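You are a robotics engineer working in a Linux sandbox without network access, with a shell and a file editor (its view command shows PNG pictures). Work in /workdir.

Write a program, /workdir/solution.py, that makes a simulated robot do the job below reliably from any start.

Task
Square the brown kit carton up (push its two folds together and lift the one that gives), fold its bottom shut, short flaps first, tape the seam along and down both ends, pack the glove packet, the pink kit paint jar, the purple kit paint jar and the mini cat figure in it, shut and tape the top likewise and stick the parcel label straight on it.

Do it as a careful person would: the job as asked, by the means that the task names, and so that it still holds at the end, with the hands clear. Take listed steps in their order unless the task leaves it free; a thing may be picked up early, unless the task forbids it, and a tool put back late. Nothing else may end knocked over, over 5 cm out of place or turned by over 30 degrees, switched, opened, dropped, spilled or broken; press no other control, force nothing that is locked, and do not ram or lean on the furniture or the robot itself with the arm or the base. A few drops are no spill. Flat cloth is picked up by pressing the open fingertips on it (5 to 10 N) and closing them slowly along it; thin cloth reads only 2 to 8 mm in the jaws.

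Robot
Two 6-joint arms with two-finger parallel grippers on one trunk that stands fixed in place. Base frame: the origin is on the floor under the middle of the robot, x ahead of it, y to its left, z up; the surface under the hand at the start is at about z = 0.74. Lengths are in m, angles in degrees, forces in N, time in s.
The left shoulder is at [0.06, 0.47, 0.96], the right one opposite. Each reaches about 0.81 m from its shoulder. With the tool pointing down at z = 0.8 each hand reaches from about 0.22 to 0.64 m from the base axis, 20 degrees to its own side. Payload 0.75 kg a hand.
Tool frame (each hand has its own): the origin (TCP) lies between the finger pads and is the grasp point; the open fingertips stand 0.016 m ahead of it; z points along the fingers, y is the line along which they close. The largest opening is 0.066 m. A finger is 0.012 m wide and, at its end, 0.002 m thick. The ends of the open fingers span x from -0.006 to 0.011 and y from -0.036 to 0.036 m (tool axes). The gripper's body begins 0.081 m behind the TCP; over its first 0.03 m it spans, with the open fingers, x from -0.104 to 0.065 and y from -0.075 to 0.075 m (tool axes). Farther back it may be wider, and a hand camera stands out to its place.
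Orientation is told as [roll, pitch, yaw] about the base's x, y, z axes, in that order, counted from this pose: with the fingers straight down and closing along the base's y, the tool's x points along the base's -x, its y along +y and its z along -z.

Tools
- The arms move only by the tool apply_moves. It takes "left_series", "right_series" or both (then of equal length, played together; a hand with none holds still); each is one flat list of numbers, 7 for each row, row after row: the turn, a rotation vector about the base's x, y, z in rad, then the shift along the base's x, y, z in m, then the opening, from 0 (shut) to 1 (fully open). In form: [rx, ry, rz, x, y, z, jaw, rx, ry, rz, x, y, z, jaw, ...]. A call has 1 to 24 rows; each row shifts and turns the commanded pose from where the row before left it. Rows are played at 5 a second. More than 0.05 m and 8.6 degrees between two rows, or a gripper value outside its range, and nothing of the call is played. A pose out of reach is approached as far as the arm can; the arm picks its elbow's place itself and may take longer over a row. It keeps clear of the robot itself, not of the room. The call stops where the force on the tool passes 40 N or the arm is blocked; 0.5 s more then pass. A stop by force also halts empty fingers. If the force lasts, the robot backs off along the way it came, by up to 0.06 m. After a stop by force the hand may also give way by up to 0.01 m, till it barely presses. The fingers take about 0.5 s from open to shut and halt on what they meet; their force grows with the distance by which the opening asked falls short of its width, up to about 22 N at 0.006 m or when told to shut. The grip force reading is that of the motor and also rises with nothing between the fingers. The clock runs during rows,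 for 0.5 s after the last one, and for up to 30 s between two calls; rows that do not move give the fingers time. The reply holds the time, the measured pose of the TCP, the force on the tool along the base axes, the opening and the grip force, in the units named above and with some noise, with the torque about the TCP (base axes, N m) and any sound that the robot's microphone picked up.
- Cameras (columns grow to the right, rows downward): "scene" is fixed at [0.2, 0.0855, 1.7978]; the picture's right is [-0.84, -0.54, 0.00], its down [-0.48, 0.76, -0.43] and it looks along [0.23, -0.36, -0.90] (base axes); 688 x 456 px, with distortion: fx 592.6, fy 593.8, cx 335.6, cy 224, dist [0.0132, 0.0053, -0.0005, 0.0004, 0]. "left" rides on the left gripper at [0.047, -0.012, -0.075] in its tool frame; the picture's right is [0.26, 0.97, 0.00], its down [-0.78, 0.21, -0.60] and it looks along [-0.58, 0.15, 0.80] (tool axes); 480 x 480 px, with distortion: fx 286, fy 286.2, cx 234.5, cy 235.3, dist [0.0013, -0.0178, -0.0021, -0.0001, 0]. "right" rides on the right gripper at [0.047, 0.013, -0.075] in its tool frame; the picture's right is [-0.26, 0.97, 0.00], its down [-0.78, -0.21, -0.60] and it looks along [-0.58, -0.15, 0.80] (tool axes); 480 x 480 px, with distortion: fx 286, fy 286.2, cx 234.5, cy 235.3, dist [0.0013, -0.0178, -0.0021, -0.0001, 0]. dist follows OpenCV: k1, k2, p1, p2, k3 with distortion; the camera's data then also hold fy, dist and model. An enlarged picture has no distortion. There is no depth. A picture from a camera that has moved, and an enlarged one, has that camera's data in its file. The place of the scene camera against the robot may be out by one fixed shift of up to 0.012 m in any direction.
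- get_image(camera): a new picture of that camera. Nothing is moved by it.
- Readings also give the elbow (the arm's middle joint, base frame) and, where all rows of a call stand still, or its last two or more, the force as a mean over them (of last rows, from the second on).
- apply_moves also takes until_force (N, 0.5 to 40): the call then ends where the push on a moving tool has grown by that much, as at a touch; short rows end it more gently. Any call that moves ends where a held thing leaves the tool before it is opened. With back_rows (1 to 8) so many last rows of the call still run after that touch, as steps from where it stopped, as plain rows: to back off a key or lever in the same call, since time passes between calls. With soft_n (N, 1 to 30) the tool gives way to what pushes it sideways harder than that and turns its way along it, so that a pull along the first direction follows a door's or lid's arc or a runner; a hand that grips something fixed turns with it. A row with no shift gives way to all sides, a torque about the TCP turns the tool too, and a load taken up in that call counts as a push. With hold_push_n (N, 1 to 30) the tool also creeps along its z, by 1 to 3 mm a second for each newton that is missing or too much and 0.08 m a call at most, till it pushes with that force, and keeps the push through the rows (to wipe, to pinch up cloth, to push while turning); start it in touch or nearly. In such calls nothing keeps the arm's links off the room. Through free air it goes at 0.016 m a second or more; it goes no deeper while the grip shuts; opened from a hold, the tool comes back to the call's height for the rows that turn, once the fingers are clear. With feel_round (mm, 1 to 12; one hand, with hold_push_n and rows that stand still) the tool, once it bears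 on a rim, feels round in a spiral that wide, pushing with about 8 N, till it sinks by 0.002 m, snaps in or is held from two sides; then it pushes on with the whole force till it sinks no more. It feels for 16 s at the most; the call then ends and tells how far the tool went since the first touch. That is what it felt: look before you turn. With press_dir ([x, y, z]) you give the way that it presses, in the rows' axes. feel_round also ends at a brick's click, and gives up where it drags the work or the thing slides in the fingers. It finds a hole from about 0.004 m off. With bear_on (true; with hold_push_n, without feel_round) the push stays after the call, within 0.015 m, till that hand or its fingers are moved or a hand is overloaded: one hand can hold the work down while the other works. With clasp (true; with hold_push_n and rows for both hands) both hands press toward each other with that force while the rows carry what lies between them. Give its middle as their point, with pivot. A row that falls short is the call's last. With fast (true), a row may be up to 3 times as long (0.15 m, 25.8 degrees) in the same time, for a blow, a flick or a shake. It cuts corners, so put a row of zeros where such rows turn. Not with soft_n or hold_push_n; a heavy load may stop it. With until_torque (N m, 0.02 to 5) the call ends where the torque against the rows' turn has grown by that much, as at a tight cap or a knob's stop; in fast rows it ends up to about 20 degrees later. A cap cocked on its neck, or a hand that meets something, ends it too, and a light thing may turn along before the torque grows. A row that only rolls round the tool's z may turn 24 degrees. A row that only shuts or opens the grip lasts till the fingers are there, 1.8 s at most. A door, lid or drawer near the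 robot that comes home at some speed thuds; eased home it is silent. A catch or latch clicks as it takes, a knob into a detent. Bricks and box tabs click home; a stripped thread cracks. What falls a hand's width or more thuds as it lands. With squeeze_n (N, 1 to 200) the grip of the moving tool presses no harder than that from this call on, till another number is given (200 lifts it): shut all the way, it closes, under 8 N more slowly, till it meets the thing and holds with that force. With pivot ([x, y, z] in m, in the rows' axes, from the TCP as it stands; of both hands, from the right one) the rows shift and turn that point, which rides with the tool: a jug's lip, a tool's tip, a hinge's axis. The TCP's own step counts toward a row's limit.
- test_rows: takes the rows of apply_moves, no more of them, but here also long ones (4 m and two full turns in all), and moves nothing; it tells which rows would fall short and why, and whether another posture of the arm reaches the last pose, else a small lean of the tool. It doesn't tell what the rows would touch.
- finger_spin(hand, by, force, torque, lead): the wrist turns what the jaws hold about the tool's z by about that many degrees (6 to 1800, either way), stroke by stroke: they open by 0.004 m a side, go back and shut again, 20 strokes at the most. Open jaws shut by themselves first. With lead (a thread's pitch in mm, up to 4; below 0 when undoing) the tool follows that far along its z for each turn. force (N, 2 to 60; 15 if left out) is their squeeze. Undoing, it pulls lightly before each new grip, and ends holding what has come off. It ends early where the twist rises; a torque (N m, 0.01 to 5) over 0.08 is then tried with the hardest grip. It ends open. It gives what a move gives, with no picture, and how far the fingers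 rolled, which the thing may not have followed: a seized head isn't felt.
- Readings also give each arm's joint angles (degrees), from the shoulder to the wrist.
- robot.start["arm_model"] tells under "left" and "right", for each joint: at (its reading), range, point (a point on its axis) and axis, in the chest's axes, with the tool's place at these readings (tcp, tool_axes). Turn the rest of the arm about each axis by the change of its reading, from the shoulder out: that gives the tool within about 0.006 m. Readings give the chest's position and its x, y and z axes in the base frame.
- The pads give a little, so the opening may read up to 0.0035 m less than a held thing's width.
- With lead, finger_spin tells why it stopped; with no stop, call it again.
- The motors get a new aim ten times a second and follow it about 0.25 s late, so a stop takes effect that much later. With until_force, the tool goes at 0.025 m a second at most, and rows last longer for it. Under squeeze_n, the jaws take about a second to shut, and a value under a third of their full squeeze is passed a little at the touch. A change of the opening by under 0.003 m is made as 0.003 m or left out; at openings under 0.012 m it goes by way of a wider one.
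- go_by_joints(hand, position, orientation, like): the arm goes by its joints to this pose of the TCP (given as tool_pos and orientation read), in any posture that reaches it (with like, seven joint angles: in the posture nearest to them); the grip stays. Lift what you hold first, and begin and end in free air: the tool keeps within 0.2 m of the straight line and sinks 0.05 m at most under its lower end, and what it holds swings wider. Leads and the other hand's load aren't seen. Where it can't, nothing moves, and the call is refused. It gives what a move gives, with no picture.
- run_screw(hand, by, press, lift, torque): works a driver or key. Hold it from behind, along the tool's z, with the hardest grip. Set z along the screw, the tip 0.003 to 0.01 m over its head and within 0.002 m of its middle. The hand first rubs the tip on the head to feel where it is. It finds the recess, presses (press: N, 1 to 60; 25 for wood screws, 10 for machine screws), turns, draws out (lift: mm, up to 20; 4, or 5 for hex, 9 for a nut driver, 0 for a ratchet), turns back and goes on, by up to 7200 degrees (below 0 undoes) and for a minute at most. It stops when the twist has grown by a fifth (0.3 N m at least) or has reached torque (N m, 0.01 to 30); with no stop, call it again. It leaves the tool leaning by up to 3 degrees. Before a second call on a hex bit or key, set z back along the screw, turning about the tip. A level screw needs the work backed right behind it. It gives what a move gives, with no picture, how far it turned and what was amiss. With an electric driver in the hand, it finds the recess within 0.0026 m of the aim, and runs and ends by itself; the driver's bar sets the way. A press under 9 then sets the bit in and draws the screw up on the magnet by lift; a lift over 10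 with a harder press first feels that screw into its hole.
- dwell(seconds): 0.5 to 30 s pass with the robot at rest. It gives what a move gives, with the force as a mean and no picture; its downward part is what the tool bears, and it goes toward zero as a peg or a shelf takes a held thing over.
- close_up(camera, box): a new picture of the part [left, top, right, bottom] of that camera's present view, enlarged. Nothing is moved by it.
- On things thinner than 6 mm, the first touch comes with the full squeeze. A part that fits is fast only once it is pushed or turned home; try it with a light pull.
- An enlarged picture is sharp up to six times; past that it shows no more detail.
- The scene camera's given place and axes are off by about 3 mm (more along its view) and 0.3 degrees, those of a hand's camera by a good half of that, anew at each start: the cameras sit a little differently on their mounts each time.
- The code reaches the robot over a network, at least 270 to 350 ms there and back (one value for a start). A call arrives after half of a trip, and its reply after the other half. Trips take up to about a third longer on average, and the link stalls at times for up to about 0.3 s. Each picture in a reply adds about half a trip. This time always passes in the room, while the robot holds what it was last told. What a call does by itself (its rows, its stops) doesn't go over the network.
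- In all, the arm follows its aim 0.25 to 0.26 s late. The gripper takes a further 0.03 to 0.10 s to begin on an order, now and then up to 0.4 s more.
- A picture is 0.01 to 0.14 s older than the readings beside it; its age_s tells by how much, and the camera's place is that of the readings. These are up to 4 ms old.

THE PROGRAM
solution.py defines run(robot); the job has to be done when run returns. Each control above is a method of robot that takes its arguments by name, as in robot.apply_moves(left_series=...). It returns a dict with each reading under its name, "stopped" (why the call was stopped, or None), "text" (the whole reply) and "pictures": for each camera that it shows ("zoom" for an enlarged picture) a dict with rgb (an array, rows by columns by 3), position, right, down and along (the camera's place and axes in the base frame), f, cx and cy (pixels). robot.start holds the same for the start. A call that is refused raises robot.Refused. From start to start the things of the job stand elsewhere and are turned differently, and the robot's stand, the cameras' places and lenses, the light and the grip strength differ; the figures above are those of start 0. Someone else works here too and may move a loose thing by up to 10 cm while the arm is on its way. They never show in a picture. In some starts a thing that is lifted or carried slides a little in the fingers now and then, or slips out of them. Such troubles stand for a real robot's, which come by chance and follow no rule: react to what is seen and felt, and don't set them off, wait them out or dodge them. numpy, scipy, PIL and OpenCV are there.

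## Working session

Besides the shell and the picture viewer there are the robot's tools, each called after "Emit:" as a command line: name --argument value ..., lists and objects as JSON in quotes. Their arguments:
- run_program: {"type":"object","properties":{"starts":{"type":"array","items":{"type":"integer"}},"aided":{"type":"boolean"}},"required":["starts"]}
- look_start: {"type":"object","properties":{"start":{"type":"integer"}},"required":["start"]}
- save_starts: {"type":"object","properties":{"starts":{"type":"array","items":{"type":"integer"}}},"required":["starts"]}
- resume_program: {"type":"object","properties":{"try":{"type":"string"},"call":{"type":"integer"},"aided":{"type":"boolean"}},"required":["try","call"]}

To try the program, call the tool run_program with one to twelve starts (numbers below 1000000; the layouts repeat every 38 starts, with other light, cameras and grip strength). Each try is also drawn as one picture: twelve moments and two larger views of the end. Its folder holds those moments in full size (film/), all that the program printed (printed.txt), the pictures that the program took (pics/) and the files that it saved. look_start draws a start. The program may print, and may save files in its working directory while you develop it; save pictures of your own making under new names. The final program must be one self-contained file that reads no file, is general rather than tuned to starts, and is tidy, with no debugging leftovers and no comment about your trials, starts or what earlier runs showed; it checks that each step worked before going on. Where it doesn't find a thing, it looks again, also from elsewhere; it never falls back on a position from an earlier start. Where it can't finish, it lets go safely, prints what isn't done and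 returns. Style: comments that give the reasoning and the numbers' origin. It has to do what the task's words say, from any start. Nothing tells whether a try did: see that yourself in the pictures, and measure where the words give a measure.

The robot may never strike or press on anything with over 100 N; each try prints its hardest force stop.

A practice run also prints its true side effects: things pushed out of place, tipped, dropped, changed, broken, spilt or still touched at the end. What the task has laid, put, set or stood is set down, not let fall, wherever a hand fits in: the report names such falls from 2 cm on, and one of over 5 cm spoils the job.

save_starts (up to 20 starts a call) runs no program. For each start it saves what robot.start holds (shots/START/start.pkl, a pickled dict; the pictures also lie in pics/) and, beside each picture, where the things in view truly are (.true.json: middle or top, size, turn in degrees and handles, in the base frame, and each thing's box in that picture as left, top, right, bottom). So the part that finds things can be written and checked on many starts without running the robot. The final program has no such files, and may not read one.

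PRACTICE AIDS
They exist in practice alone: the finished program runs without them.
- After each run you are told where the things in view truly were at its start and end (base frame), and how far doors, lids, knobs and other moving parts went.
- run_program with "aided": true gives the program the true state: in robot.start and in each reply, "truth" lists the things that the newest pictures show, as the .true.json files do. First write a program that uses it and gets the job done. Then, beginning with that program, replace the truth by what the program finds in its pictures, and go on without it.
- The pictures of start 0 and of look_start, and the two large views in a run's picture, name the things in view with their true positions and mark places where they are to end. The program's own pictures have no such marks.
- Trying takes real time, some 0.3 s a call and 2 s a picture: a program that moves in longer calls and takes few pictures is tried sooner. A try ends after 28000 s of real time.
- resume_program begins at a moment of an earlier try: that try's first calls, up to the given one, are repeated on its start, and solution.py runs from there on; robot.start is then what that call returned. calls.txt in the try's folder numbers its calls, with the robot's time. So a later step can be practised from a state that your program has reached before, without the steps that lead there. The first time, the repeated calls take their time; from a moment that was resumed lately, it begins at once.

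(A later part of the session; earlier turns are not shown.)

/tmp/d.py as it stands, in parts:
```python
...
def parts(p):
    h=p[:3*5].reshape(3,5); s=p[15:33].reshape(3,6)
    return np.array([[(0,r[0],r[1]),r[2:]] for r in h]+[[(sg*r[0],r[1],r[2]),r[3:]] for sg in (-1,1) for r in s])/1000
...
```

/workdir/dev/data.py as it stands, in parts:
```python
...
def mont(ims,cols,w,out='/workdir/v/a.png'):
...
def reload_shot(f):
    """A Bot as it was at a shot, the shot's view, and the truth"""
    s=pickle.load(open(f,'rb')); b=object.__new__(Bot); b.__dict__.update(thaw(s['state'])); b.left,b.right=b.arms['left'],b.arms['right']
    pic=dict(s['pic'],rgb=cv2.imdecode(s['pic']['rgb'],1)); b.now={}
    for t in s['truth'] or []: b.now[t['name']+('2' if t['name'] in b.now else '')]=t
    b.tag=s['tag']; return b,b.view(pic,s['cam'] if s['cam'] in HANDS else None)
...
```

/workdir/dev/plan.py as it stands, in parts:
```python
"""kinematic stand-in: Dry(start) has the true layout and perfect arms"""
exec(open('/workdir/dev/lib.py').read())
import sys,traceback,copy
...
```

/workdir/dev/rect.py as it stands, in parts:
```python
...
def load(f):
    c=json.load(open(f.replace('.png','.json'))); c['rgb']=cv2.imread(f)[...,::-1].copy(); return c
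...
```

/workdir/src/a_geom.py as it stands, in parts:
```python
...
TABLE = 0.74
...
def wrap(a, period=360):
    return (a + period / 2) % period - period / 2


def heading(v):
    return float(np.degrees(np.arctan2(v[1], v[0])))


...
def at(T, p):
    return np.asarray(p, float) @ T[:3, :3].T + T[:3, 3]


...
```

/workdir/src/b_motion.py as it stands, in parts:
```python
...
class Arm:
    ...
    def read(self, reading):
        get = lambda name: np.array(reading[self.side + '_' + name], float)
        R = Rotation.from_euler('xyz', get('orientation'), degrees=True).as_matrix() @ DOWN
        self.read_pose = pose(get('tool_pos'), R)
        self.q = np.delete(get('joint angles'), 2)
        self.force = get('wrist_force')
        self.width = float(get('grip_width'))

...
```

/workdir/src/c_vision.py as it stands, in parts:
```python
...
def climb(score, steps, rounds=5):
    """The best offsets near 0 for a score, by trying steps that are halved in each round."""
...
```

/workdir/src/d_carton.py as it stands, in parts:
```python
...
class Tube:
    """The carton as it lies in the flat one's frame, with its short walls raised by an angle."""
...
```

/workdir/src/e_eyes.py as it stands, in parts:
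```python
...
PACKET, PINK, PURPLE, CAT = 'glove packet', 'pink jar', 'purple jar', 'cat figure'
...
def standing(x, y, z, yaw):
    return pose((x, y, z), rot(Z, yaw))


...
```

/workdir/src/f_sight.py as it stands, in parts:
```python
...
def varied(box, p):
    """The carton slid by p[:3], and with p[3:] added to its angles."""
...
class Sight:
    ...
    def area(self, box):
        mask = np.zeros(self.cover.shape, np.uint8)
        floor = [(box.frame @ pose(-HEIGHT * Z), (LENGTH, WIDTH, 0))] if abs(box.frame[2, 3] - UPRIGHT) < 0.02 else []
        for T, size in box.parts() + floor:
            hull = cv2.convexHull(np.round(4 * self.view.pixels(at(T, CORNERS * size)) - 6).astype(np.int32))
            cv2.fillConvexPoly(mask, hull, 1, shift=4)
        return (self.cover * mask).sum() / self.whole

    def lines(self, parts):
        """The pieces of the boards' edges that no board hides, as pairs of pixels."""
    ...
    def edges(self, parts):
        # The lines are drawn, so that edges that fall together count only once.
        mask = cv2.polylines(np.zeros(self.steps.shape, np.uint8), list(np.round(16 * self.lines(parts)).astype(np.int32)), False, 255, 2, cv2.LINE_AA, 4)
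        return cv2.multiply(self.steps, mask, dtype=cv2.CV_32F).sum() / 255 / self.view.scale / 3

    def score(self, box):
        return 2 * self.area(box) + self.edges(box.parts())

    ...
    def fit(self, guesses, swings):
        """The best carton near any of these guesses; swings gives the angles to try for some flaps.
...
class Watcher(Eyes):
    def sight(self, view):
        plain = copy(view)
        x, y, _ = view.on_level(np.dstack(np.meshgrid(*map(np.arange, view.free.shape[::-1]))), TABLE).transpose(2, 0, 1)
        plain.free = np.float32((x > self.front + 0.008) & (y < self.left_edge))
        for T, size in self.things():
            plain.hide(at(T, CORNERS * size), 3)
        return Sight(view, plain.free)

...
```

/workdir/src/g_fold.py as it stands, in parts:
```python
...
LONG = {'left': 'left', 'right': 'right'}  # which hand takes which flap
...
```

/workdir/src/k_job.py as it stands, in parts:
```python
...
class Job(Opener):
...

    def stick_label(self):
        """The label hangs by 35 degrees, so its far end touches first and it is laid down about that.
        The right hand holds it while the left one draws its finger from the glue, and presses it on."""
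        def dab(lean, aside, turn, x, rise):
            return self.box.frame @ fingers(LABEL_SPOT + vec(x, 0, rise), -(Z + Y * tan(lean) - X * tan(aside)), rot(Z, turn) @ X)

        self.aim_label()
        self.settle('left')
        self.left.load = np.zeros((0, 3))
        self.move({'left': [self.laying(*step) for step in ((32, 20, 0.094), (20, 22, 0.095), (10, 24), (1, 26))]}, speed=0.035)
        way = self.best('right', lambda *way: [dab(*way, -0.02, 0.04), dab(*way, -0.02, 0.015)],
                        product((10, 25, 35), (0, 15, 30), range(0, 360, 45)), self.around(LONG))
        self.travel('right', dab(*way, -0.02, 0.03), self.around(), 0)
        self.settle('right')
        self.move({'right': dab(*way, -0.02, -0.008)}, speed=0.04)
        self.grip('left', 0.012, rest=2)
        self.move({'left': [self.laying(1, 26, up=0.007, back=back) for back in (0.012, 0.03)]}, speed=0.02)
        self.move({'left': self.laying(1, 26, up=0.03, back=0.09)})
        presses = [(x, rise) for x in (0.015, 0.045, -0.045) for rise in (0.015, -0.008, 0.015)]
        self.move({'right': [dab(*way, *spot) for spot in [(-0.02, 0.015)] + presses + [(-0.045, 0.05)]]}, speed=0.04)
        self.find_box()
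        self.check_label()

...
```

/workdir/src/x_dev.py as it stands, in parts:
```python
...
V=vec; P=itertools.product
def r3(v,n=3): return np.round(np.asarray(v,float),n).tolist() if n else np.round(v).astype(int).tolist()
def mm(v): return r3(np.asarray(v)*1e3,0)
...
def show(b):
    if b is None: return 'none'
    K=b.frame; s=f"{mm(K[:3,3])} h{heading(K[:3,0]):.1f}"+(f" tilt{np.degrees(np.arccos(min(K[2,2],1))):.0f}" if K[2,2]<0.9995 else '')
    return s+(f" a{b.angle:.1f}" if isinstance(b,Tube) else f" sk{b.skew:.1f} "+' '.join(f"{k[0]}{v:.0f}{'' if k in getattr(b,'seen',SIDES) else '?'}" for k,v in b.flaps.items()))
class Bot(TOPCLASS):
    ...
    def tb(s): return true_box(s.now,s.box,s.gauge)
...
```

```bash
cd /workdir; tail -16 runs/121_start32/log.txt | cut -c1-220; echo; tail -16 runs/121_start41/log.txt | cut -c1-220; cat dev/mv.sh; cat src/f_sight.py
```

```text
562 tape  F -31,-17,4,24 S -90,-72,-54,-37,-19,7,24,41,58,75,100 | lat,rot [-3, -1] [5, 5]
573 tape_end [354,-115] h125.4 sk2.3 n92 f98? l90 r90 n~102
590 swivel [385,-142] h177.2 sk2.3 n92 f98? l90 r90? n~102
608 flip none
629 fill none
646 fill none
660 place_box [320,-33] h89.3 sk-2.3 n1 f-2? l-60 r-58
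738 in box [('glove', [-57, 8, -85], 86, 0), ('kit p', [0, -45, -76], 20, 0), ('kit p', [7, 47, -76], -28, 0), ('mini ', [7, -5, -63], -5, 0)]
755 place_box [360,-114] h124.1 sk-2.4 n1 f-3? l-60 r-59?
806 shut_top [362,-112] h124.5 sk-2.4 n90 f94? l-59 r-59? n~95
860 seal [363,-114] h126.4 sk-2.4 n90 f94? l46 r64? n~95 l~52
865 check tape ok [-3, 4, 1]
876 sight 0.33 droop 3.0 true 4.3
927 tape  F -52 snap-31,-31,-17,4 S -99,-81,-63,-46,-28,-10,7,24,41,66,83,100 | lat,rot [-7, -1] [2, 5]
944 tape_end [363,-116] h126.3 sk-2.4 n90 f94? l90 r90? ERR[-1,3],-0.0
TROUBLE seal_top Trouble('the carton is not to be seen as it should stand') seal_top>seal>tape_end>insist>find_box>find_box 

545 tape_end [351,-121] h125.4 sk2.5 n92 f97? l90 r90 n~103
562 swivel [381,-125] h-174.4 sk2.6 n92 f92 l90 r90? ERR[1,-3],0.3 n~103 moved[1,-5],-4
581 flip none
601 fill none
621 place_box [312,-32] h88.6 sk-2.6 n-1 f-3? l-61 r-60 ERR[1,-3],-0.1
701 AGAIN cat figure [409, 375, 778] [2, -2, 7]
701 check cat  None [2, -2, 7]
701 carry left cat  False [314, -31, 781] lean 0
721 in box [('glove', [-45, -12, -85], 90, 0), ('kit p', [10, -46, -76], 54, 0), ('kit p', [11, 45, -76], 28, 0), ('mini ', [5, 4, -63], -8, 0)]
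735 place_box [359,-111] h125.4 sk-2.6 n1 f-3? l-61 r-60? ERR[0,-5],-0.3
788 shut_top [364,-110] h126.2 sk-2.6 n93 f97? l-59 r-60? ERR[1,-6],0.4
843 seal [366,-112] h126.6 sk-2.6 n93 f97? l48 r53? ERR[-1,-7],-0.8
858 sight 0.00 droop 3.0 true 3.6
909 tape  F -52 snap-38,-38,-31,-10,10 S -72,-63,-46,-28,-10,15,32,49,66,83 | lat,rot [1, 0] [8, 2]
924 tape_end [366,-111] h127.0 sk-2.6 n93 f97? l90 r90? ERR[-1,-7],-1.1
TROUBLE seal_top Trouble('the carton is not to be seen as it should stand') seal_top>seal>tape_end>insist>find_box>find_box 
# f run_start from to [width]
f () { awk -v a=$2 -v b=$3 '$1>=a && $1<=b' runs/$1/moves.txt | sed -E 's/^([0-9]+) [a-z_>]*>([a-z_]+>[a-z_]+) /\1 \2 /; s/, /,/g' | cut -c1-${4:-130}; }
# ---------------------------------------------------------------- seeing the carton
# The carton's model is fitted to the scene camera's picture: coarsely by the brown area that
# it covers, and finely by the steps in colour along those of its edges that are in sight.

CORNERS = np.array(list(product((-0.5, 0.5), repeat=3)))
# Points along the twelve edges of a box, in shares of its size.
RIMS = np.array([[np.roll((share, *ends), axis) for share in np.linspace(-0.5, 0.5, 13)]
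                 for axis in range(3) for ends in product((-0.5, 0.5), repeat=2)])


def varied(box, p):
    """The carton slid by p[:3], and with p[3:] added to its angles."""
    if isinstance(box, Tube):  # the upper wall, which shows best, stays where it is
        angle = float(np.clip(box.angle + p[3], 2, 135))
        return Tube(slid(box.frame, p) @ pose(X * WIDTH * (cos(box.angle) - cos(angle))), angle)
    other = Box(slid(box.frame, p), box.skew + p[3])
    for name, more in zip(SIDES, p[4:]):
        # An upright short flap may be seen edge on, and must not be fitted to other edges.
        limits = (-90, 90) if name in LONG else (-12, 12) if abs(box.flaps[name]) < 15 else (-90, 110)
        other.flaps[name] = float(np.clip(box.flaps[name] + more, *limits))
    return other


class Sight:
    """A picture made ready for that. plain marks where nothing but the carton can be brown."""

    def __init__(self, view, plain):
        self.view = view
        brown = tint(view, 'brown')
        # Glare on the tape, the print and what is packed leave holes in the brown; deep shade tells nothing.
        whole = ndimage.binary_fill_holes(ndimage.binary_closing(brown * plain > 0.4, iterations=4))
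        cover = (brown - 0.5) * view.free
        cover *= np.where(cover > 0, 0.25 + 0.75 * plain, (1 - 0.8 * whole) * np.clip((view.light + 1.4) / 0.7, 0, 1))
        self.cover = cv2.resize(cover, None, fx=0.25, fy=0.25, interpolation=cv2.INTER_AREA)
        self.whole = self.cover[self.cover > 0.2].sum() + 100
        slopes = np.gradient(cv2.GaussianBlur(view.colours * vec(1, 1.5, 1.5), (0, 0), 0.7), axis=(0, 1))
        step = np.square(slopes).sum((0, -1)) * np.exp(np.minimum(view.light, 0))  # the dark is grainier
        self.steps = np.float32((step / (step + 0.04 ** 2) - 0.25) * cv2.erode(view.free, np.ones((7, 7))))

    def area(self, box):
        mask = np.zeros(self.cover.shape, np.uint8)
        floor = [(box.frame @ pose(-HEIGHT * Z), (LENGTH, WIDTH, 0))] if abs(box.frame[2, 3] - UPRIGHT) < 0.02 else []
        for T, size in box.parts() + floor:
            hull = cv2.convexHull(np.round(4 * self.view.pixels(at(T, CORNERS * size)) - 6).astype(np.int32))
            cv2.fillConvexPoly(mask, hull, 1, shift=4)
        return (self.cover * mask).sum() / self.whole

    def lines(self, parts):
        """The pieces of the boards' edges that no board hides, as pairs of pixels."""
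        points = np.vstack([at(T, RIMS[np.repeat(size, 4) > 0.01] * size) for T, size in parts])
        seen = np.ones(points.shape[:2], bool)
        for T, size in parts:
            start, way = (points - T[:3, 3]) @ T[:3, :3], (self.view.T[:3, 3] - points) @ T[:3, :3] + 1e-9
            half = (np.asarray(size) / 2 - 0.0003) * np.sign(way)
            seen &= np.maximum(((-half - start) / way).max(-1), 0) > ((half - start) / way).min(-1)
        change = np.diff(np.pad(seen, ((0, 0), (1, 1))).astype(int))
        pixels = self.view.pixels(points)
        return np.stack([pixels[change[:, :-1] > 0], pixels[change[:, 1:] < 0]], 1)

    def edges(self, parts):
        # The lines are drawn, so that edges that fall together count only once.
        mask = cv2.polylines(np.zeros(self.steps.shape, np.uint8), list(np.round(16 * self.lines(parts)).astype(np.int32)), False, 255, 2, cv2.LINE_AA, 4)
        return cv2.multiply(self.steps, mask, dtype=cv2.CV_32F).sum() / 255 / self.view.scale / 3

    def score(self, box):
        return 2 * self.area(box) + self.edges(box.parts())

    def believes(self, box):
        """True fits show at least 0.6 for the edges, or 1 when the carton stands."""
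        return self.area(box) > 0.2 and self.edges(box.parts()) > (0.45 if isinstance(box, Tube) else 0.7)

    def fit(self, guesses, swings):
        """The best carton near any of these guesses; swings gives the angles to try for some flaps.
        A short flap that is folded hardly shows against the inside, and is left as it is."""
        free = [1] * 4 + [name in swings or abs(angle) < 15 or name in LONG and angle < 85 for name, angle in getattr(guesses[0], 'flaps', {}).items()]
        steps, spread = vec(0.003, 0.003, 1.5, 2, 4, 4, 4, 4)[:len(free)][np.flatnonzero(free)], np.eye(len(free))[np.flatnonzero(free)]
        best = lambda boxes: max(boxes, key=self.score)
        slide = lambda box, p: varied(box, np.r_[p, np.zeros(len(free) - 3)])
        guesses = guesses + [slide(box, climb(lambda p: self.area(slide(box, p)), (0.024, 0.024, 8), 4)) for box in guesses]
        guesses = [best(slide(box, (x, y, 0)) for x, y in product(np.arange(-0.018, 0.019, 0.006), repeat=2)) for box in guesses]
        box = best([slide(box, climb(lambda p: self.score(slide(box, p)), (0.004, 0.004, 3), 2)) for box in guesses])
        for scale in (1, 0.4):
            if isinstance(box, Tube):
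                box = best(varied(box, (0, 0, 0, more)) for more in range(-30, 31, 2))
            elif max(box.flaps[name] for name in LONG) < 30:  # a short flap that was missed still stands
                for name in SHORT.values():
                    missed = varied(box, [0] * 4 + [(other == name) * -box.flaps[name] for other in SIDES])
                    box = missed if self.score(missed) > self.score(box) + 0.15 else box
            for name, angles in swings.items():
                box = best(varied(box, [0] * 4 + [(other == name) * (angle - box.flaps[name]) for other in SIDES]) for angle in angles)
            box = varied(box, climb(lambda p: self.score(varied(box, p @ spread)), steps * scale, 3) @ spread)
        return box


class Watcher(Eyes):
    def sight(self, view):
        plain = copy(view)
        x, y, _ = view.on_level(np.dstack(np.meshgrid(*map(np.arange, view.free.shape[::-1]))), TABLE).transpose(2, 0, 1)
        plain.free = np.float32((x > self.front + 0.008) & (y < self.left_edge))
        for T, size in self.things():
            plain.hide(at(T, CORNERS * size), 3)
        return Sight(view, plain.free)

    def find_box(self, **swings):
        """Finds the carton near its supposed place; it looks wider if that fails, and again if it
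        has moved far. swings gives the angles at which the flaps that were just folded may stand."""
        self.go_home(*HANDS)
        wider, tube = 0, isinstance(self.box, Tube)
        for _ in range(5):
            middle = at(self.box.frame, (0.15, 0, 0.03) if tube else 0 * X)
            view = self.look_down(middle, (0.27 if tube else 0.22) + 0.1 * wider)
            sight, guesses = self.sight(view), [self.box]
            if tube:
                yaws = heading(self.box.frame[:3, 0]) + np.arange(-75, 76, 5)
                flat = search([view], FLAT, TABLE, yaws, np.linalg.norm(grid(TABLE) - self.box.frame[:3, 3], axis=-1) < 0.35)
                guesses = [Tube(self.box.frame, angle) for angle in (88, 45, 2)] + [Tube(flat)]
            if wider:
                guesses += [varied(guesses[0], (0, 0, turn, 0, 0, 0, 0, 0)) for turn in (-50, -25, 25, 50)]
            box = sight.fit(guesses, swings)
            if not sight.believes(box):
                wider += 1
                continue
            old, self.box, self.overview = self.box, box, view
            if not wider and norm((box.frame - old.frame)[:3, 3]) < 0.06:
                return
            wider = 0
        raise Trouble('the carton is not to be seen as it should stand')
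```

```bash
cd /workdir && cat dev/lib.py | head -40; ls runs/121_start32/shot_09*; ls runs/121_start41/shot_09*
```

```text
import glob as _g
for _f in sorted(_g.glob('/workdir/src/[a-x]_*.py')): exec(compile(open(_f).read(),_f,'exec'))
np.set_printoptions(precision=3,suppress=True,linewidth=170)
exec(open('/workdir/dev/data.py').read())
runs/121_start32/shot_0940.pkl
runs/121_start32/shot_0941.pkl
runs/121_start32/shot_0942.pkl
runs/121_start32/shot_0943.pkl
runs/121_start32/shot_0944.pkl
runs/121_start32/shot_0945.pkl
runs/121_start41/shot_0920.pkl
runs/121_start41/shot_0921.pkl
runs/121_start41/shot_0922.pkl
runs/121_start41/shot_0923.pkl
runs/121_start41/shot_0924.pkl
runs/121_start41/shot_0925.pkl
```

```bash
cd /workdir && cat dev/data.py; cat > /tmp/a1.py <<'EOF'
exec(open('/workdir/dev/lib.py').read())
ims=[]
for f in ['runs/121_start32/shot_0940.pkl','runs/121_start32/shot_0941.pkl','runs/121_start41/shot_0920.pkl','runs/121_start41/shot_0921.pkl']:
    b,v=reload_shot(f); s=b.sight(v); box=s.fit([b.box],{})
    print(f,show(b.box),'|',show(box),'area %.2f edges %.2f'%(s.area(box),s.edges(box.parts())),'est %.2f %.2f'%(s.area(b.box),s.edges(b.box.parts())), v.rgb.shape)
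    im=v.rgb.astype(np.uint8).copy(); im[v.free<0.5]//=2
    cv2.polylines(im,list(np.round(s.lines(box.parts())).astype(np.int32)),False,(0,255,0),1); ims.append(im)
mont(ims)
EOF
python3 /tmp/a1.py
```

```text
import glob,json,os,time
def shots(run): return [pickle.load(open(f,'rb')) for f in sorted(glob.glob(f'/workdir/runs/{run}/shot_*.pkl'))]
def mont(ims,cols,w,out='/workdir/v/a.png'):
    ims=[cv2.resize(np.clip(i,0,255).astype(np.uint8),(w,int(i.shape[0]*w/i.shape[1])),interpolation=cv2.INTER_AREA) for i in ims]
    ims=[np.dstack([i]*3) if i.ndim==2 else i for i in ims]
    rows=[ims[k:k+cols] for k in range(0,len(ims),cols)]; o=[]
    for r in rows:
        R_=np.zeros((max(i.shape[0] for i in r),cols*w,3),np.uint8)
        for k,i in enumerate(r): R_[:i.shape[0],k*w:(k+1)*w]=i
        o.append(R_)
    cv2.imwrite(out,np.vstack(o)[...,::-1])
def load(run):
    """Eyes with the views of a survey run, the truth, the shots"""
    start=int(run.split('start')[1]); st=pickle.load(open(f'/workdir/shots/{start}/start.pkl','rb')) if start<38 else None
    class R: pass
    R.start=st; b=Eyes(R); S=shots(run); T={}
    for s in S:
        for t in s['truth'] or []: T[t['name']+(str(t['centre']) if 'jar' in t['name'] else '')]=t
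    def view(s):
        for h in HANDS: b.arms[h].q=s['q'][h]; b.arms[h].width=s['w'][h]
        v=b.view(s['pic'],s['cam'] if s['cam'] in HANDS else None); v.tag=s['tag']; return v
    return b,view,S,T
RUNS=[os.path.basename(d) for d in sorted(glob.glob('/workdir/runs/079_*'),key=lambda d:int(d.split('start')[1]))]
def calibrated(run):
    b,view,S,T=load(run); c=pickle.load(open(f'/workdir/runs/{run}/cal.pkl','rb'))
    for h in HANDS: b.arms[h].__dict__.update(c['arms'][h])
    b.__dict__.update(c['own']); F={}
    for k,t in T.items():
        if 'centre' in t and 'yaw' in t: F[k]=c['gauge']@pose(t['centre'],rot(Z,t['yaw']))
    return b,[view(s) for s in S],F
def rect(v,K,z,half,n=160,im=None):
    a=np.linspace(-half,half,n); x,y=np.meshgrid(a,-a); P_=at(K,np.stack([x,y,0*x+z],-1)); c,w=v.look_up(v.rgb if im is None else im,P_)
    return c*(0.4+0.6*(w[...,None] if c.ndim==3 else w)),w.mean()
def reload_shot(f):
    """A Bot as it was at a shot, the shot's view, and the truth"""
    s=pickle.load(open(f,'rb')); b=object.__new__(Bot); b.__dict__.update(thaw(s['state'])); b.left,b.right=b.arms['left'],b.arms['right']
    pic=dict(s['pic'],rgb=cv2.imdecode(s['pic']['rgb'],1)); b.now={}
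    for t in s['truth'] or []: b.now[t['name']+('2' if t['name'] in b.now else '')]=t
    b.tag=s['tag']; return b,b.view(pic,s['cam'] if s['cam'] in HANDS else None)
def dots(v,P_,c=(0,255,0),im=None,r=1):
    im=np.clip(v.rgb,0,255).astype(np.uint8).copy() if im is None else im
    for p in v.pixels(P_).reshape(-1,2): cv2.circle(im,tuple(int(x) for x in np.clip(np.round(p),-9,9999)),r,c,-1)
    return im
runs/121_start32/shot_0940.pkl [362, -113, 845] h126.2 sk-2.8 n95 f94 l90 r90 | [362, -118, 845] h125.9 sk-3.8 n95 f94 l90 r90 area 0.88 edges 0.58 est 0.88 0.41 (452, 688, 3)
runs/121_start32/shot_0941.pkl [362, -113, 845] h126.2 sk-2.8 n95 f94 l90 r90 | [362, -117, 845] h126.6 sk-3.8 n95 f94 l90 r90 area 0.82 edges 0.59 est 0.82 0.48 (452, 688, 3)
runs/121_start41/shot_0920.pkl [365, -118, 845] h125.9 sk-2.7 n95 f97 l90 r90 | [366, -118, 845] h126.2 sk-3.2 n95 f97 l90 r90 area 0.88 edges 0.60 est 0.88 0.59 (452, 688, 3)
runs/121_start41/shot_0921.pkl [365, -118, 845] h125.9 sk-2.7 n95 f97 l90 r90 | [366, -116, 845] h126.4 sk-3.3 n95 f97 l90 r90 area 0.79 edges 0.61 est 0.78 0.59 (452, 688, 3)Traceback (most recent call last):
  File "/tmp/a1.py", line 8, in <module>
    mont(ims)
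    ~~~~^^^^^
TypeError: mont() missing 2 required positional arguments: 'cols' and 'w'
```

```bash
cd /workdir && sed -i 's/^mont(ims)/mont(ims,2,600)/' /tmp/a1.py && python3 /tmp/a1.py >/dev/null
```

```text
(no output)
```

View /workdir/v/a.png

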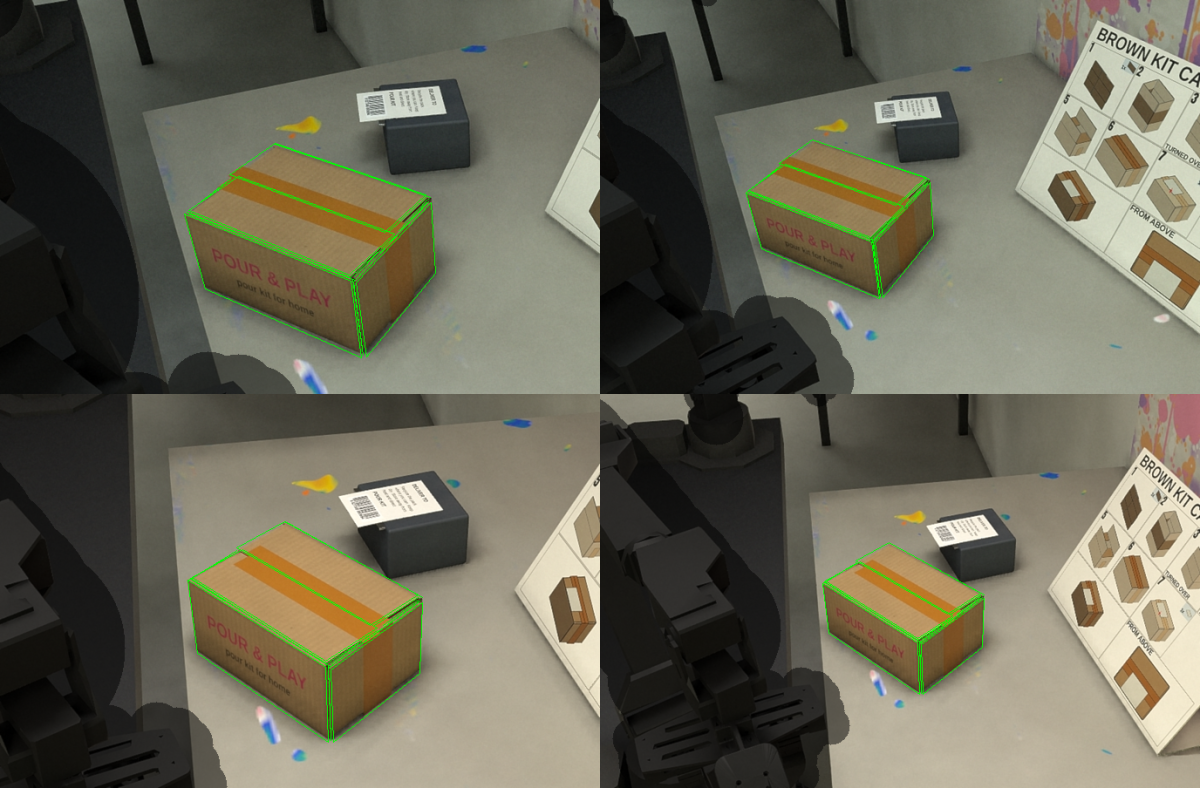

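```bash
cd /workdir && cat > /tmp/a2.py <<'EOF'
exec(open('/workdir/dev/lib.py').read())
from multiprocessing import Pool
def one(d):
    fs=sorted(glob.glob(d+'/shot_*.pkl')); out=[]
    S=[(f,pickle.load(open(f,'rb'))['tag']) for f in fs]
    fb=[f for f,t in S if 'find_box' in t or t.split('>')[-1] in ('insist','tape_end','seal','flip','square_up')]
    return d,[t for f,t in S][-12:],len(fb)
print(one('runs/121_start32'))
EOF
python3 /tmp/a2.py
```

```text
('runs/121_start32', ['fill>pack', 'fill>place_box>insist', 'shut_top>insist', 'seal>insist', 'seal>tape_end>insist>take_gun>check_place', 'seal>tape_end>insist>tape>sight_gun', 'seal>tape_end>insist', 'seal>tape_end>insist', 'seal>tape_end>insist', 'seal>tape_end>insist', 'seal>tape_end>insist', ''], 24)
```

```bash
cd /workdir && cat > /tmp/a2.py <<'EOF'
exec(open('/workdir/dev/lib.py').read())
from multiprocessing import Pool
def one(d):
    fs=sorted(glob.glob(d+'/shot_*.pkl')); out=[]
    S=[(f,pickle.load(open(f,'rb'))['tag']) for f in fs]
    fb=[f for f,t in S if t.split('>')[-1] in ('insist','flip','stick_label')]
    for f in fb[2::2]:
        b,v=reload_shot(f)
        if b.box is None: continue
        t=b.tb()
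        if t is None: continue
        s=b.sight(v); n=4 if isinstance(t,Tube) else 8
        slide=lambda box,p: varied(box,np.r_[p,np.zeros(n-3)])
        fit=lambda box,st,r: slide(box,climb(lambda p:s.score(slide(box,p)),st,r))
        if isinstance(t,Tube): t=Tube(standing(*t.frame[:2,3],TABLE,heading(t.frame[:3,0])),max(t.angle,2))
        g=fit(t,(0.003,0.003,1),2); w=fit(slide(t,(0,0,80)),(0.012,0.012,6),3) if n==8 else g
        kind='tube' if n==4 else 'shut' if min(t.flaps[k] for k in LONG)>75 else 'open'
        out.append((kind,f[5:-4],s.area(g),s.edges(g.parts()),s.area(w),s.edges(w.parts()),abs(wrap(heading(w.frame[:3,0])-heading(t.frame[:3,0]),180))))
    return out
with Pool(2) as p: R=sum(p.map(one,sorted(glob.glob('runs/121_start*')+glob.glob('runs/118_start*')+glob.glob('runs/117_start*')),1),[])
pickle.dump(R,open('/tmp/believe.pkl','wb'))
for kind in ('tube','open','shut'):
    L=[r for r in R if r[0]==kind]; A=np.array([r[2:] for r in L])
    print(kind,len(L),'area',np.percentile(A[:,0],[0,5,50]),'edges',np.percentile(A[:,1],[0,2,5,50]),'wrong area',np.percentile(A[A[:,4]>10,2],[50,95,100]) if kind!='tube' else '','wrong edges',np.percentile(A[A[:,4]>10,3],[50,95,100]) if kind!='tube' else '')
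    for r in sorted(L,key=lambda r:r[3])[:4]: print('   ',r[1],r3(r[2:],2))
EOF
time OMP_NUM_THREADS=1 timeout 570 python3 /tmp/a2.py
```

```text
tube 37 area [0.883 0.889 0.908] edges [0.79  0.834 0.877 0.972] wrong area  wrong edges 
    121_start55/shot_0195 [0.9, 0.79, 0.9, 0.79, 0.0]
    118_start18/shot_0121 [0.92, 0.85, 0.92, 0.85, 0.0]
    121_start37/shot_0151 [0.91, 0.88, 0.91, 0.88, 0.0]
    117_start23/shot_0136 [0.92, 0.89, 0.92, 0.89, 0.0]
open 159 area [0.524 0.812 0.894] edges [0.875 1.08  1.174 1.771] wrong area [0.504 0.766 0.797] wrong edges [-0.027  0.395  0.73 ]
    121_start32/shot_0860 [0.88, 0.88, 0.58, 0.18, 84.5]
    121_start32/shot_0393 [0.93, 0.96, 0.76, 0.3, 71.0]
    121_start41/shot_0621 [0.97, 1.04, 0.77, -0.18, 78.5]
    121_start41/shot_0362 [0.92, 1.08, 0.71, 0.27, 71.0]
shut 101 area [0.49  0.673 0.871] edges [0.601 0.613 0.767 0.942] wrong area [0.414 0.664 0.77 ] wrong edges [-0.109  0.242  0.289]
    121_start32/shot_0943 [0.72, 0.6, 0.5, 0.24, 83.0]
    121_start32/shot_0941 [0.82, 0.61, 0.56, 0.25, 86.0]
    121_start41/shot_0922 [0.74, 0.61, 0.53, 0.24, 81.5]
    121_start41/shot_0920 [0.89, 0.62, 0.61, 0.16, 81.5]
real	0m47.234s
user	1m29.578s
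sys	0m2.234s
```

```bash
cd /workdir && cat runs/121_start31/log.txt | cut -c1-200; . dev/mv.sh; f 121_start31 60 80; cat src/b_motion.py
```

```text
flat [337, -183, 740] h-61.7 a2.0 gauge [4, -1, 0] -0.4 edges 0.228 0.364 labe[-3, -2, 0] tape? pink[-3, -1] purp[-3, -3] glov[-2, -1, 1] cat [-3, -4, -8]
35 ROOM (0.035, 0)
TROUBLE make_room Trouble('the left hand cannot reach [ 0.49 -0.06  0.85]') make_room>clear_table>carry>carry>pick>move>move 
62 pick>shift L[-1,1,-8]w45.1 R[-4,0,1]w65.9 [336,-183,740] h-61.7 a2.0
65 carry>descend L[-2,1,-1]w45.1 R[-4,0,1]w65.9 [337,-183,740] h-61.7 a2.0
67 clear_table>carry L[0,0,0]w45.1 R[-4,0,1]w65.9 [337,-183,740] h-61.7 a2.0
69 release>shift L[-1,0,-2]w56.3 R[-4,0,1]w65.9 [337,-183,740] h-61.7 a2.0
71 release>shift L[0,0,-1]w65.1 R[-4,0,1]w65.9 [337,-183,740] h-61.7 a2.0
# ---------------------------------------------------------------- moving
# A soft joint rests short of its command by its friction and sags under the arm's weight.
# Both are added to the command beforehand. The figures, in degrees, are fits of commanded
# against read joint angles; the sag's are per metre of lever of the elbow, wrist and TCP.

FRICTION = vec(0.2, 1.03, 0.48, 0.32, 0.26, 0.27)
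SAG = np.array([[0, 0, 0], [1.66, 0.88, 1.53], [0, 1.55, -0.48], [0, 0, 3.25], [0, 0, 0.9], [0, 0, 0]])
OPENING = 0.066
HOME = {'left': tool((0.28, 0.27, 1.03), -Z, rot(Z, -30) @ Y), 'right': tool((0.28, -0.42, 1.03), -Z, Y)}


class Arm:
    def __init__(self, side, reading):
        self.side = side
        self.zero = np.zeros(6)  # true minus read joint angles
        self.base = np.eye(4)  # takes the shoulder from its nominal place to its true one
        self.bias = np.zeros(6)  # tracking error that friction and sag don't explain
        self.way = np.zeros(6)  # the way each joint last moved, -1 to 1
        self.jaw = 1.0
        self.load = np.zeros((0, 3))  # points on what the hand holds, in the tool's frame
        self.lost = False  # whether the robot's own aim is known only roughly
        self.read(reading)
        self.restart()

    def read(self, reading):
        get = lambda name: np.array(reading[self.side + '_' + name], float)
        R = Rotation.from_euler('xyz', get('orientation'), degrees=True).as_matrix() @ DOWN
        self.read_pose = pose(get('tool_pos'), R)
        self.q = np.delete(get('joint angles'), 2)
        self.force = get('wrist_force')
        self.width = float(get('grip_width'))

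    def restart(self):
        """Takes the robot's own aim to lie where the tool is."""
        self.sent, self.aim = self.read_pose, self.q

    def true_pose(self, q):
        return self.base @ fk(self.side, q + self.zero)

    @property
    def tcp(self):
        return self.true_pose(self.q)

    @property
    def goal(self):
        return self.true_pose(self.aim)

    @property
    def lag(self):
        """How far the tool is held off its goal."""
        return self.tcp[:3, 3] - self.goal[:3, 3]

    @property
    def stiffness(self):
        """In N/m, for a push from below; the shoulder gives most, at about 150 N m/rad."""
        return 150 / norm((self.goal[:3, 3] - SHOULDER[self.side])[:2]) ** 2

    def joints_for(self, T, give=1e-6):
        q = ik(self.side, inv(self.base) @ T, give)
        return None if q is None else q - self.zero

    def sag(self, q):
        T, elbow, wrist, axes = links(self.side, q)
        pivots = np.array([SHOULDER[self.side]] * 2 + [elbow] + [wrist] * 3)
        levers = [-np.cross(axes, p - pivots)[:, 2] for p in (elbow, wrist, T[:3, 3])]
        return (SAG * np.transpose(levers)).sum(1)

    def command(self, q):
        """The pose to ask for so that the joints go on from their last aim to q."""
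        self.way = np.clip(self.way + (q - self.aim) / 0.15, -1, 1)
        self.aim = q
        return fk(self.side, q + FRICTION * self.way - self.sag(q) - self.bias)


class Body:
    regaining = False

    def __init__(self, robot):
        self.robot = robot
        self.heard = []
        self.arms = {side: Arm(side, robot.start) for side in HANDS}
        self.left, self.right = self.arms['left'], self.arms['right']

    def call(self, name, **arguments):
        reply = getattr(self.robot, name)(**arguments)
        self.heard += re.findall('rip|snap|thud', ' '.join(re.findall('heard:.*', reply['text'])))
        if 'left_tool_pos' in reply:
            for arm in self.arms.values():
                arm.read(reply)
        return reply

    def play(self, tracks, jaws=None, rest=0, **options):
        """Plays lists of joint angles, one row each, and tells whether they ran to their end."""
        for side, jaw in (jaws or {}).items():
            self.arms[side].jaw = float(np.clip(jaw / OPENING, 0, 1))
        arms = [self.arms[side] for side in HANDS if side in tracks or side in (jaws or {})]
        count = max([len(track) for track in tracks.values()] + [1])
        rows = []
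        for i in range(count):
            poses = [arm.command(tracks[arm.side][i]) if arm.side in tracks else arm.sent for arm in arms]
            steps = [np.r_[turn_between(arm.sent, T), T[:3, 3] - arm.sent[:3, 3]] for arm, T in zip(arms, poses)]
            parts = int(max(max(norm(s[:3]) / 0.148, norm(s[3:]) / 0.049) for s in steps)) + 1
            rows += [[s / parts for s in steps]] * parts
            for arm, T in zip(arms, poses):
                arm.sent = T
        rows += [[np.zeros(6)] * len(arms)] * rest
        for first in range(0, len(rows), 24):
            series = {arm.side + '_series': [float(a) for row in rows[first:first + 24] for a in (*row[k], arm.jaw)]
                      for k, arm in enumerate(arms)}
            reply = self.call('apply_moves', **series, **options)
            if reply['stopped'] or 'out of reach' in reply['text']:
                self.regain(arms, reply['stopped'] or '')
                return False
        return True

    def regain(self, moved, why):
        """A call that ends early puts the aims of both arms where the tools are, and a free tool
        then sags below that. The arm that was at rest gets its old aim back."""
        aims = {arm.side: [arm.aim] for arm in self.arms.values() if arm not in moved}
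        for arm in self.arms.values():
            arm.restart()
            arm.lost = True
            if arm.side + ' hand' not in why or 'held thing' in why:
                arm.sent = arm.command(arm.q)
        if aims and not self.regaining:
            self.regaining = True
            self.play(aims)
            self.regaining = False

    def move(self, paths, speed=0.15, turn=35, **options):
        """Moves the tools in step along straight lines through the poses of their paths."""
        paths = {side: [path] if isinstance(path, np.ndarray) else path for side, path in paths.items()}
        last = {side: self.arms[side].goal for side in paths}
        tracks = {side: [self.arms[side].aim] for side in paths}
        for poses in zip(*paths.values()):
            ends = dict(zip(paths, poses))
            seconds = max(max(norm(T[:3, 3] - last[side][:3, 3]) / speed,
                              np.degrees(norm(turn_between(last[side], T))) / turn) for side, T in ends.items())
            count = max(1, int(np.ceil(5 * seconds - 0.01)))
            for side, T in ends.items():
                for i in range(count):
                    q = self.arms[side].joints_for(between(last[side], T, (i + 1) / count), 0.01)
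                    if q is None or np.abs(q - tracks[side][-1]).max() > 60:
                        raise Trouble(f'the {side} hand cannot reach {np.round(T[:3, 3], 2)}')
                    tracks[side].append(q)
            last = ends
        return self.play({side: track[1:] for side, track in tracks.items()}, **options)

    def swing(self, side, stations, **options):
        """Moves by straight lines in joint space."""
        track = [self.arms[side].aim]
        self.arms[side].bias = np.zeros(6)  # it holds for one posture only
        for q in stations:
            way = [fk(side, p) for p in np.linspace(track[-1], q, 9)]
            length = max(norm(B[:3, 3] - A[:3, 3]) / 0.042 for A, B in zip(way, way[1:]))
            turn = max(norm(turn_between(A, B)) / 0.135 for A, B in zip(way, way[1:]))
            count = int(max(8 * length, 8 * turn, np.abs(q - track[-1]).max() / 10)) + 1
            track += list(np.linspace(track[-1], q, count + 1)[1:])
        return self.play({side: track[1:]}, **options)

    def room(self, side, boxes, width=None, beside=None):
        arm = self.arms[side]
        return Room(arm, self.arms[OTHER[side]], boxes, arm.width if width is None else width, beside)

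    def travel(self, side, T, boxes, width=None):
        """Takes a hand through free air to T, round these boxes, and sets its opening on the way."""
        arm = self.arms[side]
        goal = arm.joints_for(T, 0.005)
        if goal is None:
            raise Trouble(f'the {side} hand cannot reach {np.round(T[:3, 3], 2)}')
        if width is not None and width < arm.width - 0.01:
            self.grip(side, width)
            if not width and arm.width > 0.0015 and self.grip(side, 0, rest=4) and arm.width > 0.0015:
                raise Trouble(f'the {side} hand has shut on something')
        stations = self.room(side, boxes, width).route(arm.aim, goal)
        return self.swing(side, stations, jaws=None if width is None else {side: width})

    def rate(self, side, paths, boxes, width=0.0, beside=None, enough=0.03):
        """The room and reach left by the best of these paths, each a list of poses, and its index.
        The arm must also be able to aim 35 mm below the last pose, as it does to press."""
        arm, room = self.arms[side], self.room(side, boxes, width, beside)
        ranked = []
        for index, path in enumerate(paths):
            track = [arm.joints_for(T) for T in path + [shifted(path[-1], -0.035 * Z)]]
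            if all(q is not None for q in track) and np.abs(np.diff(track, axis=0)).max() < 90:
                del track[-1]
                reach = min(slack(side, q + arm.zero) for q in track)
                # Among paths with equal room, those that are easily reached come first.
                bonus = 0.1 * min(reach, 0.06) - 2e-5 * np.abs(track[0] - arm.aim).sum()
                ranked.append((min(reach, enough), bonus, index, track))
        best, choice = -1, (-1, None)
        for score, bonus, index, track in sorted(ranked, key=lambda r: -r[0] - r[1]):
            for q in track[::-1]:
                if score + bonus > best:
                    score = min(score, room.clearance(q))
            if score + bonus > best:
                best, choice = score + bonus, (score, index)
        return choice

    def best(self, side, make, options, boxes, width=0.0, beside=None, steps=()):
        """The option for which make gives the path with the most room. Where that is under 15 mm,
        the option's numbers are then varied by these steps for as long as it helps."""
        room, way = -1, None
        for _ in range(8):
            options = list(options)
            more, index = self.rate(side, [make(*option) for option in options], boxes, width, beside)
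            if more < room + 0.0003:
                break
            room, way = more, options[index]
            options = [np.add(way, change) for change in product(*[{-step, 0, step} for step in steps]) if steps and room < 0.015]
        if room < 0:
            raise Trouble(f'the {side} hand has no room')
        return way

    def prefer(self, side, make, groups, *setting):
        """The best option from the first of these groups that leaves 8 mm, or else the most room."""
        groups = [list(group) for group in groups]
        group = max(groups, key=lambda group: self.rate(side, [make(*option) for option in group], *setting, enough=0.008)[0])
        return self.best(side, make, group, *setting)

    def jump(self, side, q):
        """Goes by the robot's own planner, if that agrees; it also makes the aim known exactly."""
        arm = self.arms[side]
        before = arm.aim
        T = arm.command(q)
        angles = Rotation.from_matrix(T[:3, :3] @ DOWN).as_euler('xyz', degrees=True)
        try:
            self.call('go_by_joints', hand=side, position=T[:3, 3].tolist(), orientation=angles.tolist(),
                      like=np.insert(q, 2, 0).tolist())
        except self.robot.Refused:
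            arm.aim = before
            return False
        arm.sent, arm.lost = T, False
        return True

    def settle(self, *sides, within=0.002, tries=3):
        """Takes out what is left of the tracking error. The tools have to be free of contact."""
        for _ in range(tries):
            arms = [self.arms[side] for side in sides]
            arms = [arm for arm in arms if norm(arm.lag) > within or norm(turn_between(arm.tcp, arm.goal)) > 0.02]
            if not arms:
                return
            for arm in arms:
                error = arm.q - arm.aim
                off = np.abs(error) > 0.12
                arm.bias = np.clip(arm.bias + off * error * np.where(error * arm.way < 0, 1, 0.7), -4, 4)
                arm.way = np.where(off, -np.sign(error), arm.way)
            self.play({arm.side: [arm.aim] for arm in arms})

    def trace(self, paths, most=None, speed=0.05, give_up=np.inf):
        """Follows paths under a light load: each step adds what the tool fell short by in the
        one before, up to about 10 N, so that the force stays small where something is in the way."""
        extra = {side: np.zeros(3) for side in paths}
        for poses in zip(*paths.values()):
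            free = self.move({side: shifted(T, extra[side]) for side, T in zip(paths, poses)}, speed=speed)
            if not free or max(norm(self.arms[side].lag) for side in paths) > give_up:
                return False
            for side, T in zip(paths, poses):
                extra[side] = extra[side] + 0.8 * (T[:3, 3] - self.arms[side].tcp[:3, 3])
                extra[side] *= min(1, (most or np.clip(10 / self.arms[side].stiffness, 0.012, 0.025)) / max(norm(extra[side]), 1e-9))
        return True

    def grip(self, side, width, **options):
        return self.play({}, jaws={side: width}, **options)

    def shift(self, side, by, **options):
        return self.move({side: shifted(self.arms[side].goal, by)}, **options)

    def back_off(self, *sides, by=0.04, astride=False):
        """Goes up and back, which needs less reach than straight up, or else as the joints allow.
        Fingers that are astride something stay in its plane."""
        def end(arm):
            T = arm.goal
            up, back = Z - astride * T[2, 1] * T[:3, 1], -T[:3, 2]
            ends = [shifted(T, length * unit(way)) for length in (by, 0.7 * by, 0.4 * by) for way in (up + back, back, up)]
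            return next((end for end in ends if arm.joints_for(end, 0.005) is not None), T)

        self.move({side: end(self.arms[side]) for side in sides}, speed=0.1)

    def lower(self, sides, force=3.5, most=0.045):
        """Goes down in small steps until each hand bears with about that force. Gives the least
        height that was reached; after a stop the robot may have backed off from there."""
        arms = [self.arms[side] for side in sides]
        wanted = {arm: arm.lag[2] + max(force / arm.stiffness, 0.002) for arm in arms}
        floor, least = {arm: arm.goal[2, 3] - most for arm in arms}, arms[0].tcp[2, 3]
        while arms:
            steps = {arm: np.clip(wanted[arm] - arm.lag[2] + 0.0005, 0.002, 0.012) for arm in arms}
            free = self.move({arm.side: shifted(arm.goal, -steps[arm] * Z) for arm in arms}, speed=0.04)
            least = min(least, arms[0].tcp[2, 3])
            arms = [arm for arm in arms if free and arm.lag[2] < wanted[arm] and arm.goal[2, 3] > floor[arm]]
        return least
```

```bash
cd /workdir && sed -n '/flip/,$p' runs/121_start30/log.txt | cut -c1-200 | head -20; . dev/mv.sh; f 121_start30 770 812 75; ls runs/121_start30/shot_07[6-9]* runs/121_start30/shot_08[0-3]*
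```

```text
681 flip [379,-137] h-172.0 sk-0.6 n-0 f0 l-2 r1 moved[9,0],1
702 fill [377,-128] h-173.4 sk-0.6 n-0 f0 l-60 r-58
717 place_box [316,-32] h91.1 sk-0.6 n-0 f1 l-60 r-58
792 AGAIN cat figure [533, 327, 756] [2, -1, 7]
792 check cat  None [2, -1, 7]
792 carry left cat  False [317, -28, 781] lean 8
808 !!  ['heard: thud'] fill>pack>carry>release>grip
809 !!  ['heard: thud'] fill>pack>carry>release>shift
887 AGAIN cat figure [507, 185, 778] ?
887 check cat  None ?
887 carry left cat  False [317, -28, 781] lean 8
974 AGAIN cat figure [460, 130, 778] ?
974 carry left cat  False [328, 330, 778] lean 0
1050 AGAIN cat figure [419, 111, 778] ?
1050 check cat  None ?
1050 carry left cat  False [328, 330, 778] lean 8
TROUBLE fill Trouble('the cat figure cannot be put in') fill>pack>pack 
770 carry>descend L[4,-2,4]w45.9 R[-4,0,1]w40.4 [315,-32,844] h91.0 sk-0.6 
773 pack>carry L[3,1,2]w45.9 R[-4,0,1]w40.4 [315,-32,844] h91.0 sk-0.6 n-0 
775 release>shift L[1,5,-4]w56.9 R[-4,0,1]w40.4 [315,-32,844] h91.0 sk-0.6 
777 release>shift L[2,1,-4]w65.9 R[-4,0,1]w40.4 [316,-32,844] h91.0 sk-0.6 
796 carry>pick L[0,2,0]w56.3 R[-4,0,1]w40.4 [316,-32,844] h91.0 sk-0.6 n-0 
797 pick>descend L[-2,4,-2]w56.3 R[-4,0,1]w40.4 [316,-32,844] h91.0 sk-0.6 
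801 pick>shift L[0,-2,-2]w34.0 R[-4,0,1]w40.4 [316,-32,844] h91.0 sk-0.6 n-
805 carry>descend L[1,1,3]w33.9 R[-5,0,1]w40.4 [316,-32,844] h91.1 sk-0.6 n
807 pack>carry L[1,1,1]w33.9 R[-5,0,1]w40.4 [316,-32,844] h91.1 sk-0.6 n-0 
809 release>shift L[-3,1,-4]w44.9 R[-5,0,1]w40.4 [316,-32,844] h91.0 sk-0.6
811 release>shift L[0,1,-5]w53.9 R[-5,0,1]w40.4 [316,-32,844] h91.1 sk-0.6 
runs/121_start30/shot_0781.pkl
runs/121_start30/shot_0783.pkl
runs/121_start30/shot_0785.pkl
runs/121_start30/shot_0787.pkl
runs/121_start30/shot_0789.pkl
runs/121_start30/shot_0791.pkl
runs/121_start30/shot_0795.pkl
runs/121_start30/shot_0814.pkl
runs/121_start30/shot_0816.pkl
runs/121_start30/shot_0818.pkl
runs/121_start30/shot_0820.pkl
runs/121_start30/shot_0822.pkl
runs/121_start30/shot_0824.pkl
runs/121_start30/shot_0826.pkl
runs/121_start30/shot_0827.pkl
runs/121_start30/shot_0828.pkl
runs/121_start30/shot_0830.pkl
runs/121_start30/shot_0832.pkl
runs/121_start30/shot_0834.pkl
runs/121_start30/shot_0836.pkl
runs/121_start30/shot_0839.pkl
```

```bash
cd /workdir && cat > /tmp/a3.py <<'EOF'
exec(open('/workdir/dev/lib.py').read())
ims=[]
for n in (781,783,785,787,789,791,795,814):
    b,v=reload_shot(f'runs/121_start30/shot_{n:04d}.pkl'); t=b.now.get('mini cat figure')
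    print(n,b.tag[-40:],t and (mm(at(b.gauge,V(*t['centre']))),t['yaw'],t['tilt']),CAT in b.places and (mm(b.places[CAT][:3,3]),r3(b.places[CAT][2,:3],1)),round(b.left_edge,3))
    ims.append(v.rgb)
mont(ims,4,330)
EOF
python3 /tmp/a3.py; head -8 runs/121_start30/log.txt | cut -c1-200
```

```text
781 fill>pack>carry>pick>check_place ([530, 328, 753], -7.0, 80) ([532, 330, 778], [0.0, 0.0, 1.0]) 0.368
783 >pick>check_place>find_again>look_closer ([530, 328, 753], -7.0, 80) ([532, 330, 778], [0.0, 0.0, 1.0]) 0.368
785 _place>find_again>look_closer>look_round ([530, 328, 753], -7.0, 80) ([532, 330, 778], [0.0, 0.0, 1.0]) 0.368
787 _place>find_again>look_closer>look_round ([530, 328, 753], -7.0, 80) ([532, 330, 778], [0.0, 0.0, 1.0]) 0.368
789 _place>find_again>look_closer>look_round ([530, 328, 753], -7.0, 80) ([532, 330, 778], [0.0, 0.0, 1.0]) 0.368
791 _place>find_again>look_closer>look_round ([530, 328, 753], -7.0, 80) ([532, 330, 778], [0.0, 0.0, 1.0]) 0.368
795 fill>pack>carry>pick>check_place ([530, 328, 753], -7.0, 80) ([533, 327, 756], [0.0, -1.0, 0.0]) 0.368
814 fill>pack>carry>pick>check_place ([656, 323, 13], -166.0, 86) ([533, 327, 778], [0.0, 0.0, 1.0]) 0.368
flat [472, -192, 740] h-104.4 a2.0 gauge [1, 2, 0] 0.2 edges 0.228 0.368 labe[1, -1, 0] tape? pink[0, 0] purp[2, -2] glov[1, -1, 0] cat [1, -2, 1]
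35 ROOM (0.19, 0)
112 AGAIN cat figure [285, 21, 778] [2, -1, -1]
112 check cat  None [2, -1, -1]
112 carry left cat  False [532, 330, 778] lean 0
167 pushed [1, 20, 0] -3
177 square_up [515,-13] h-104.6 a2.0
205 pin 44 0 1 h2.5 miss 0.3 e-1 [7, -5, 21]
```

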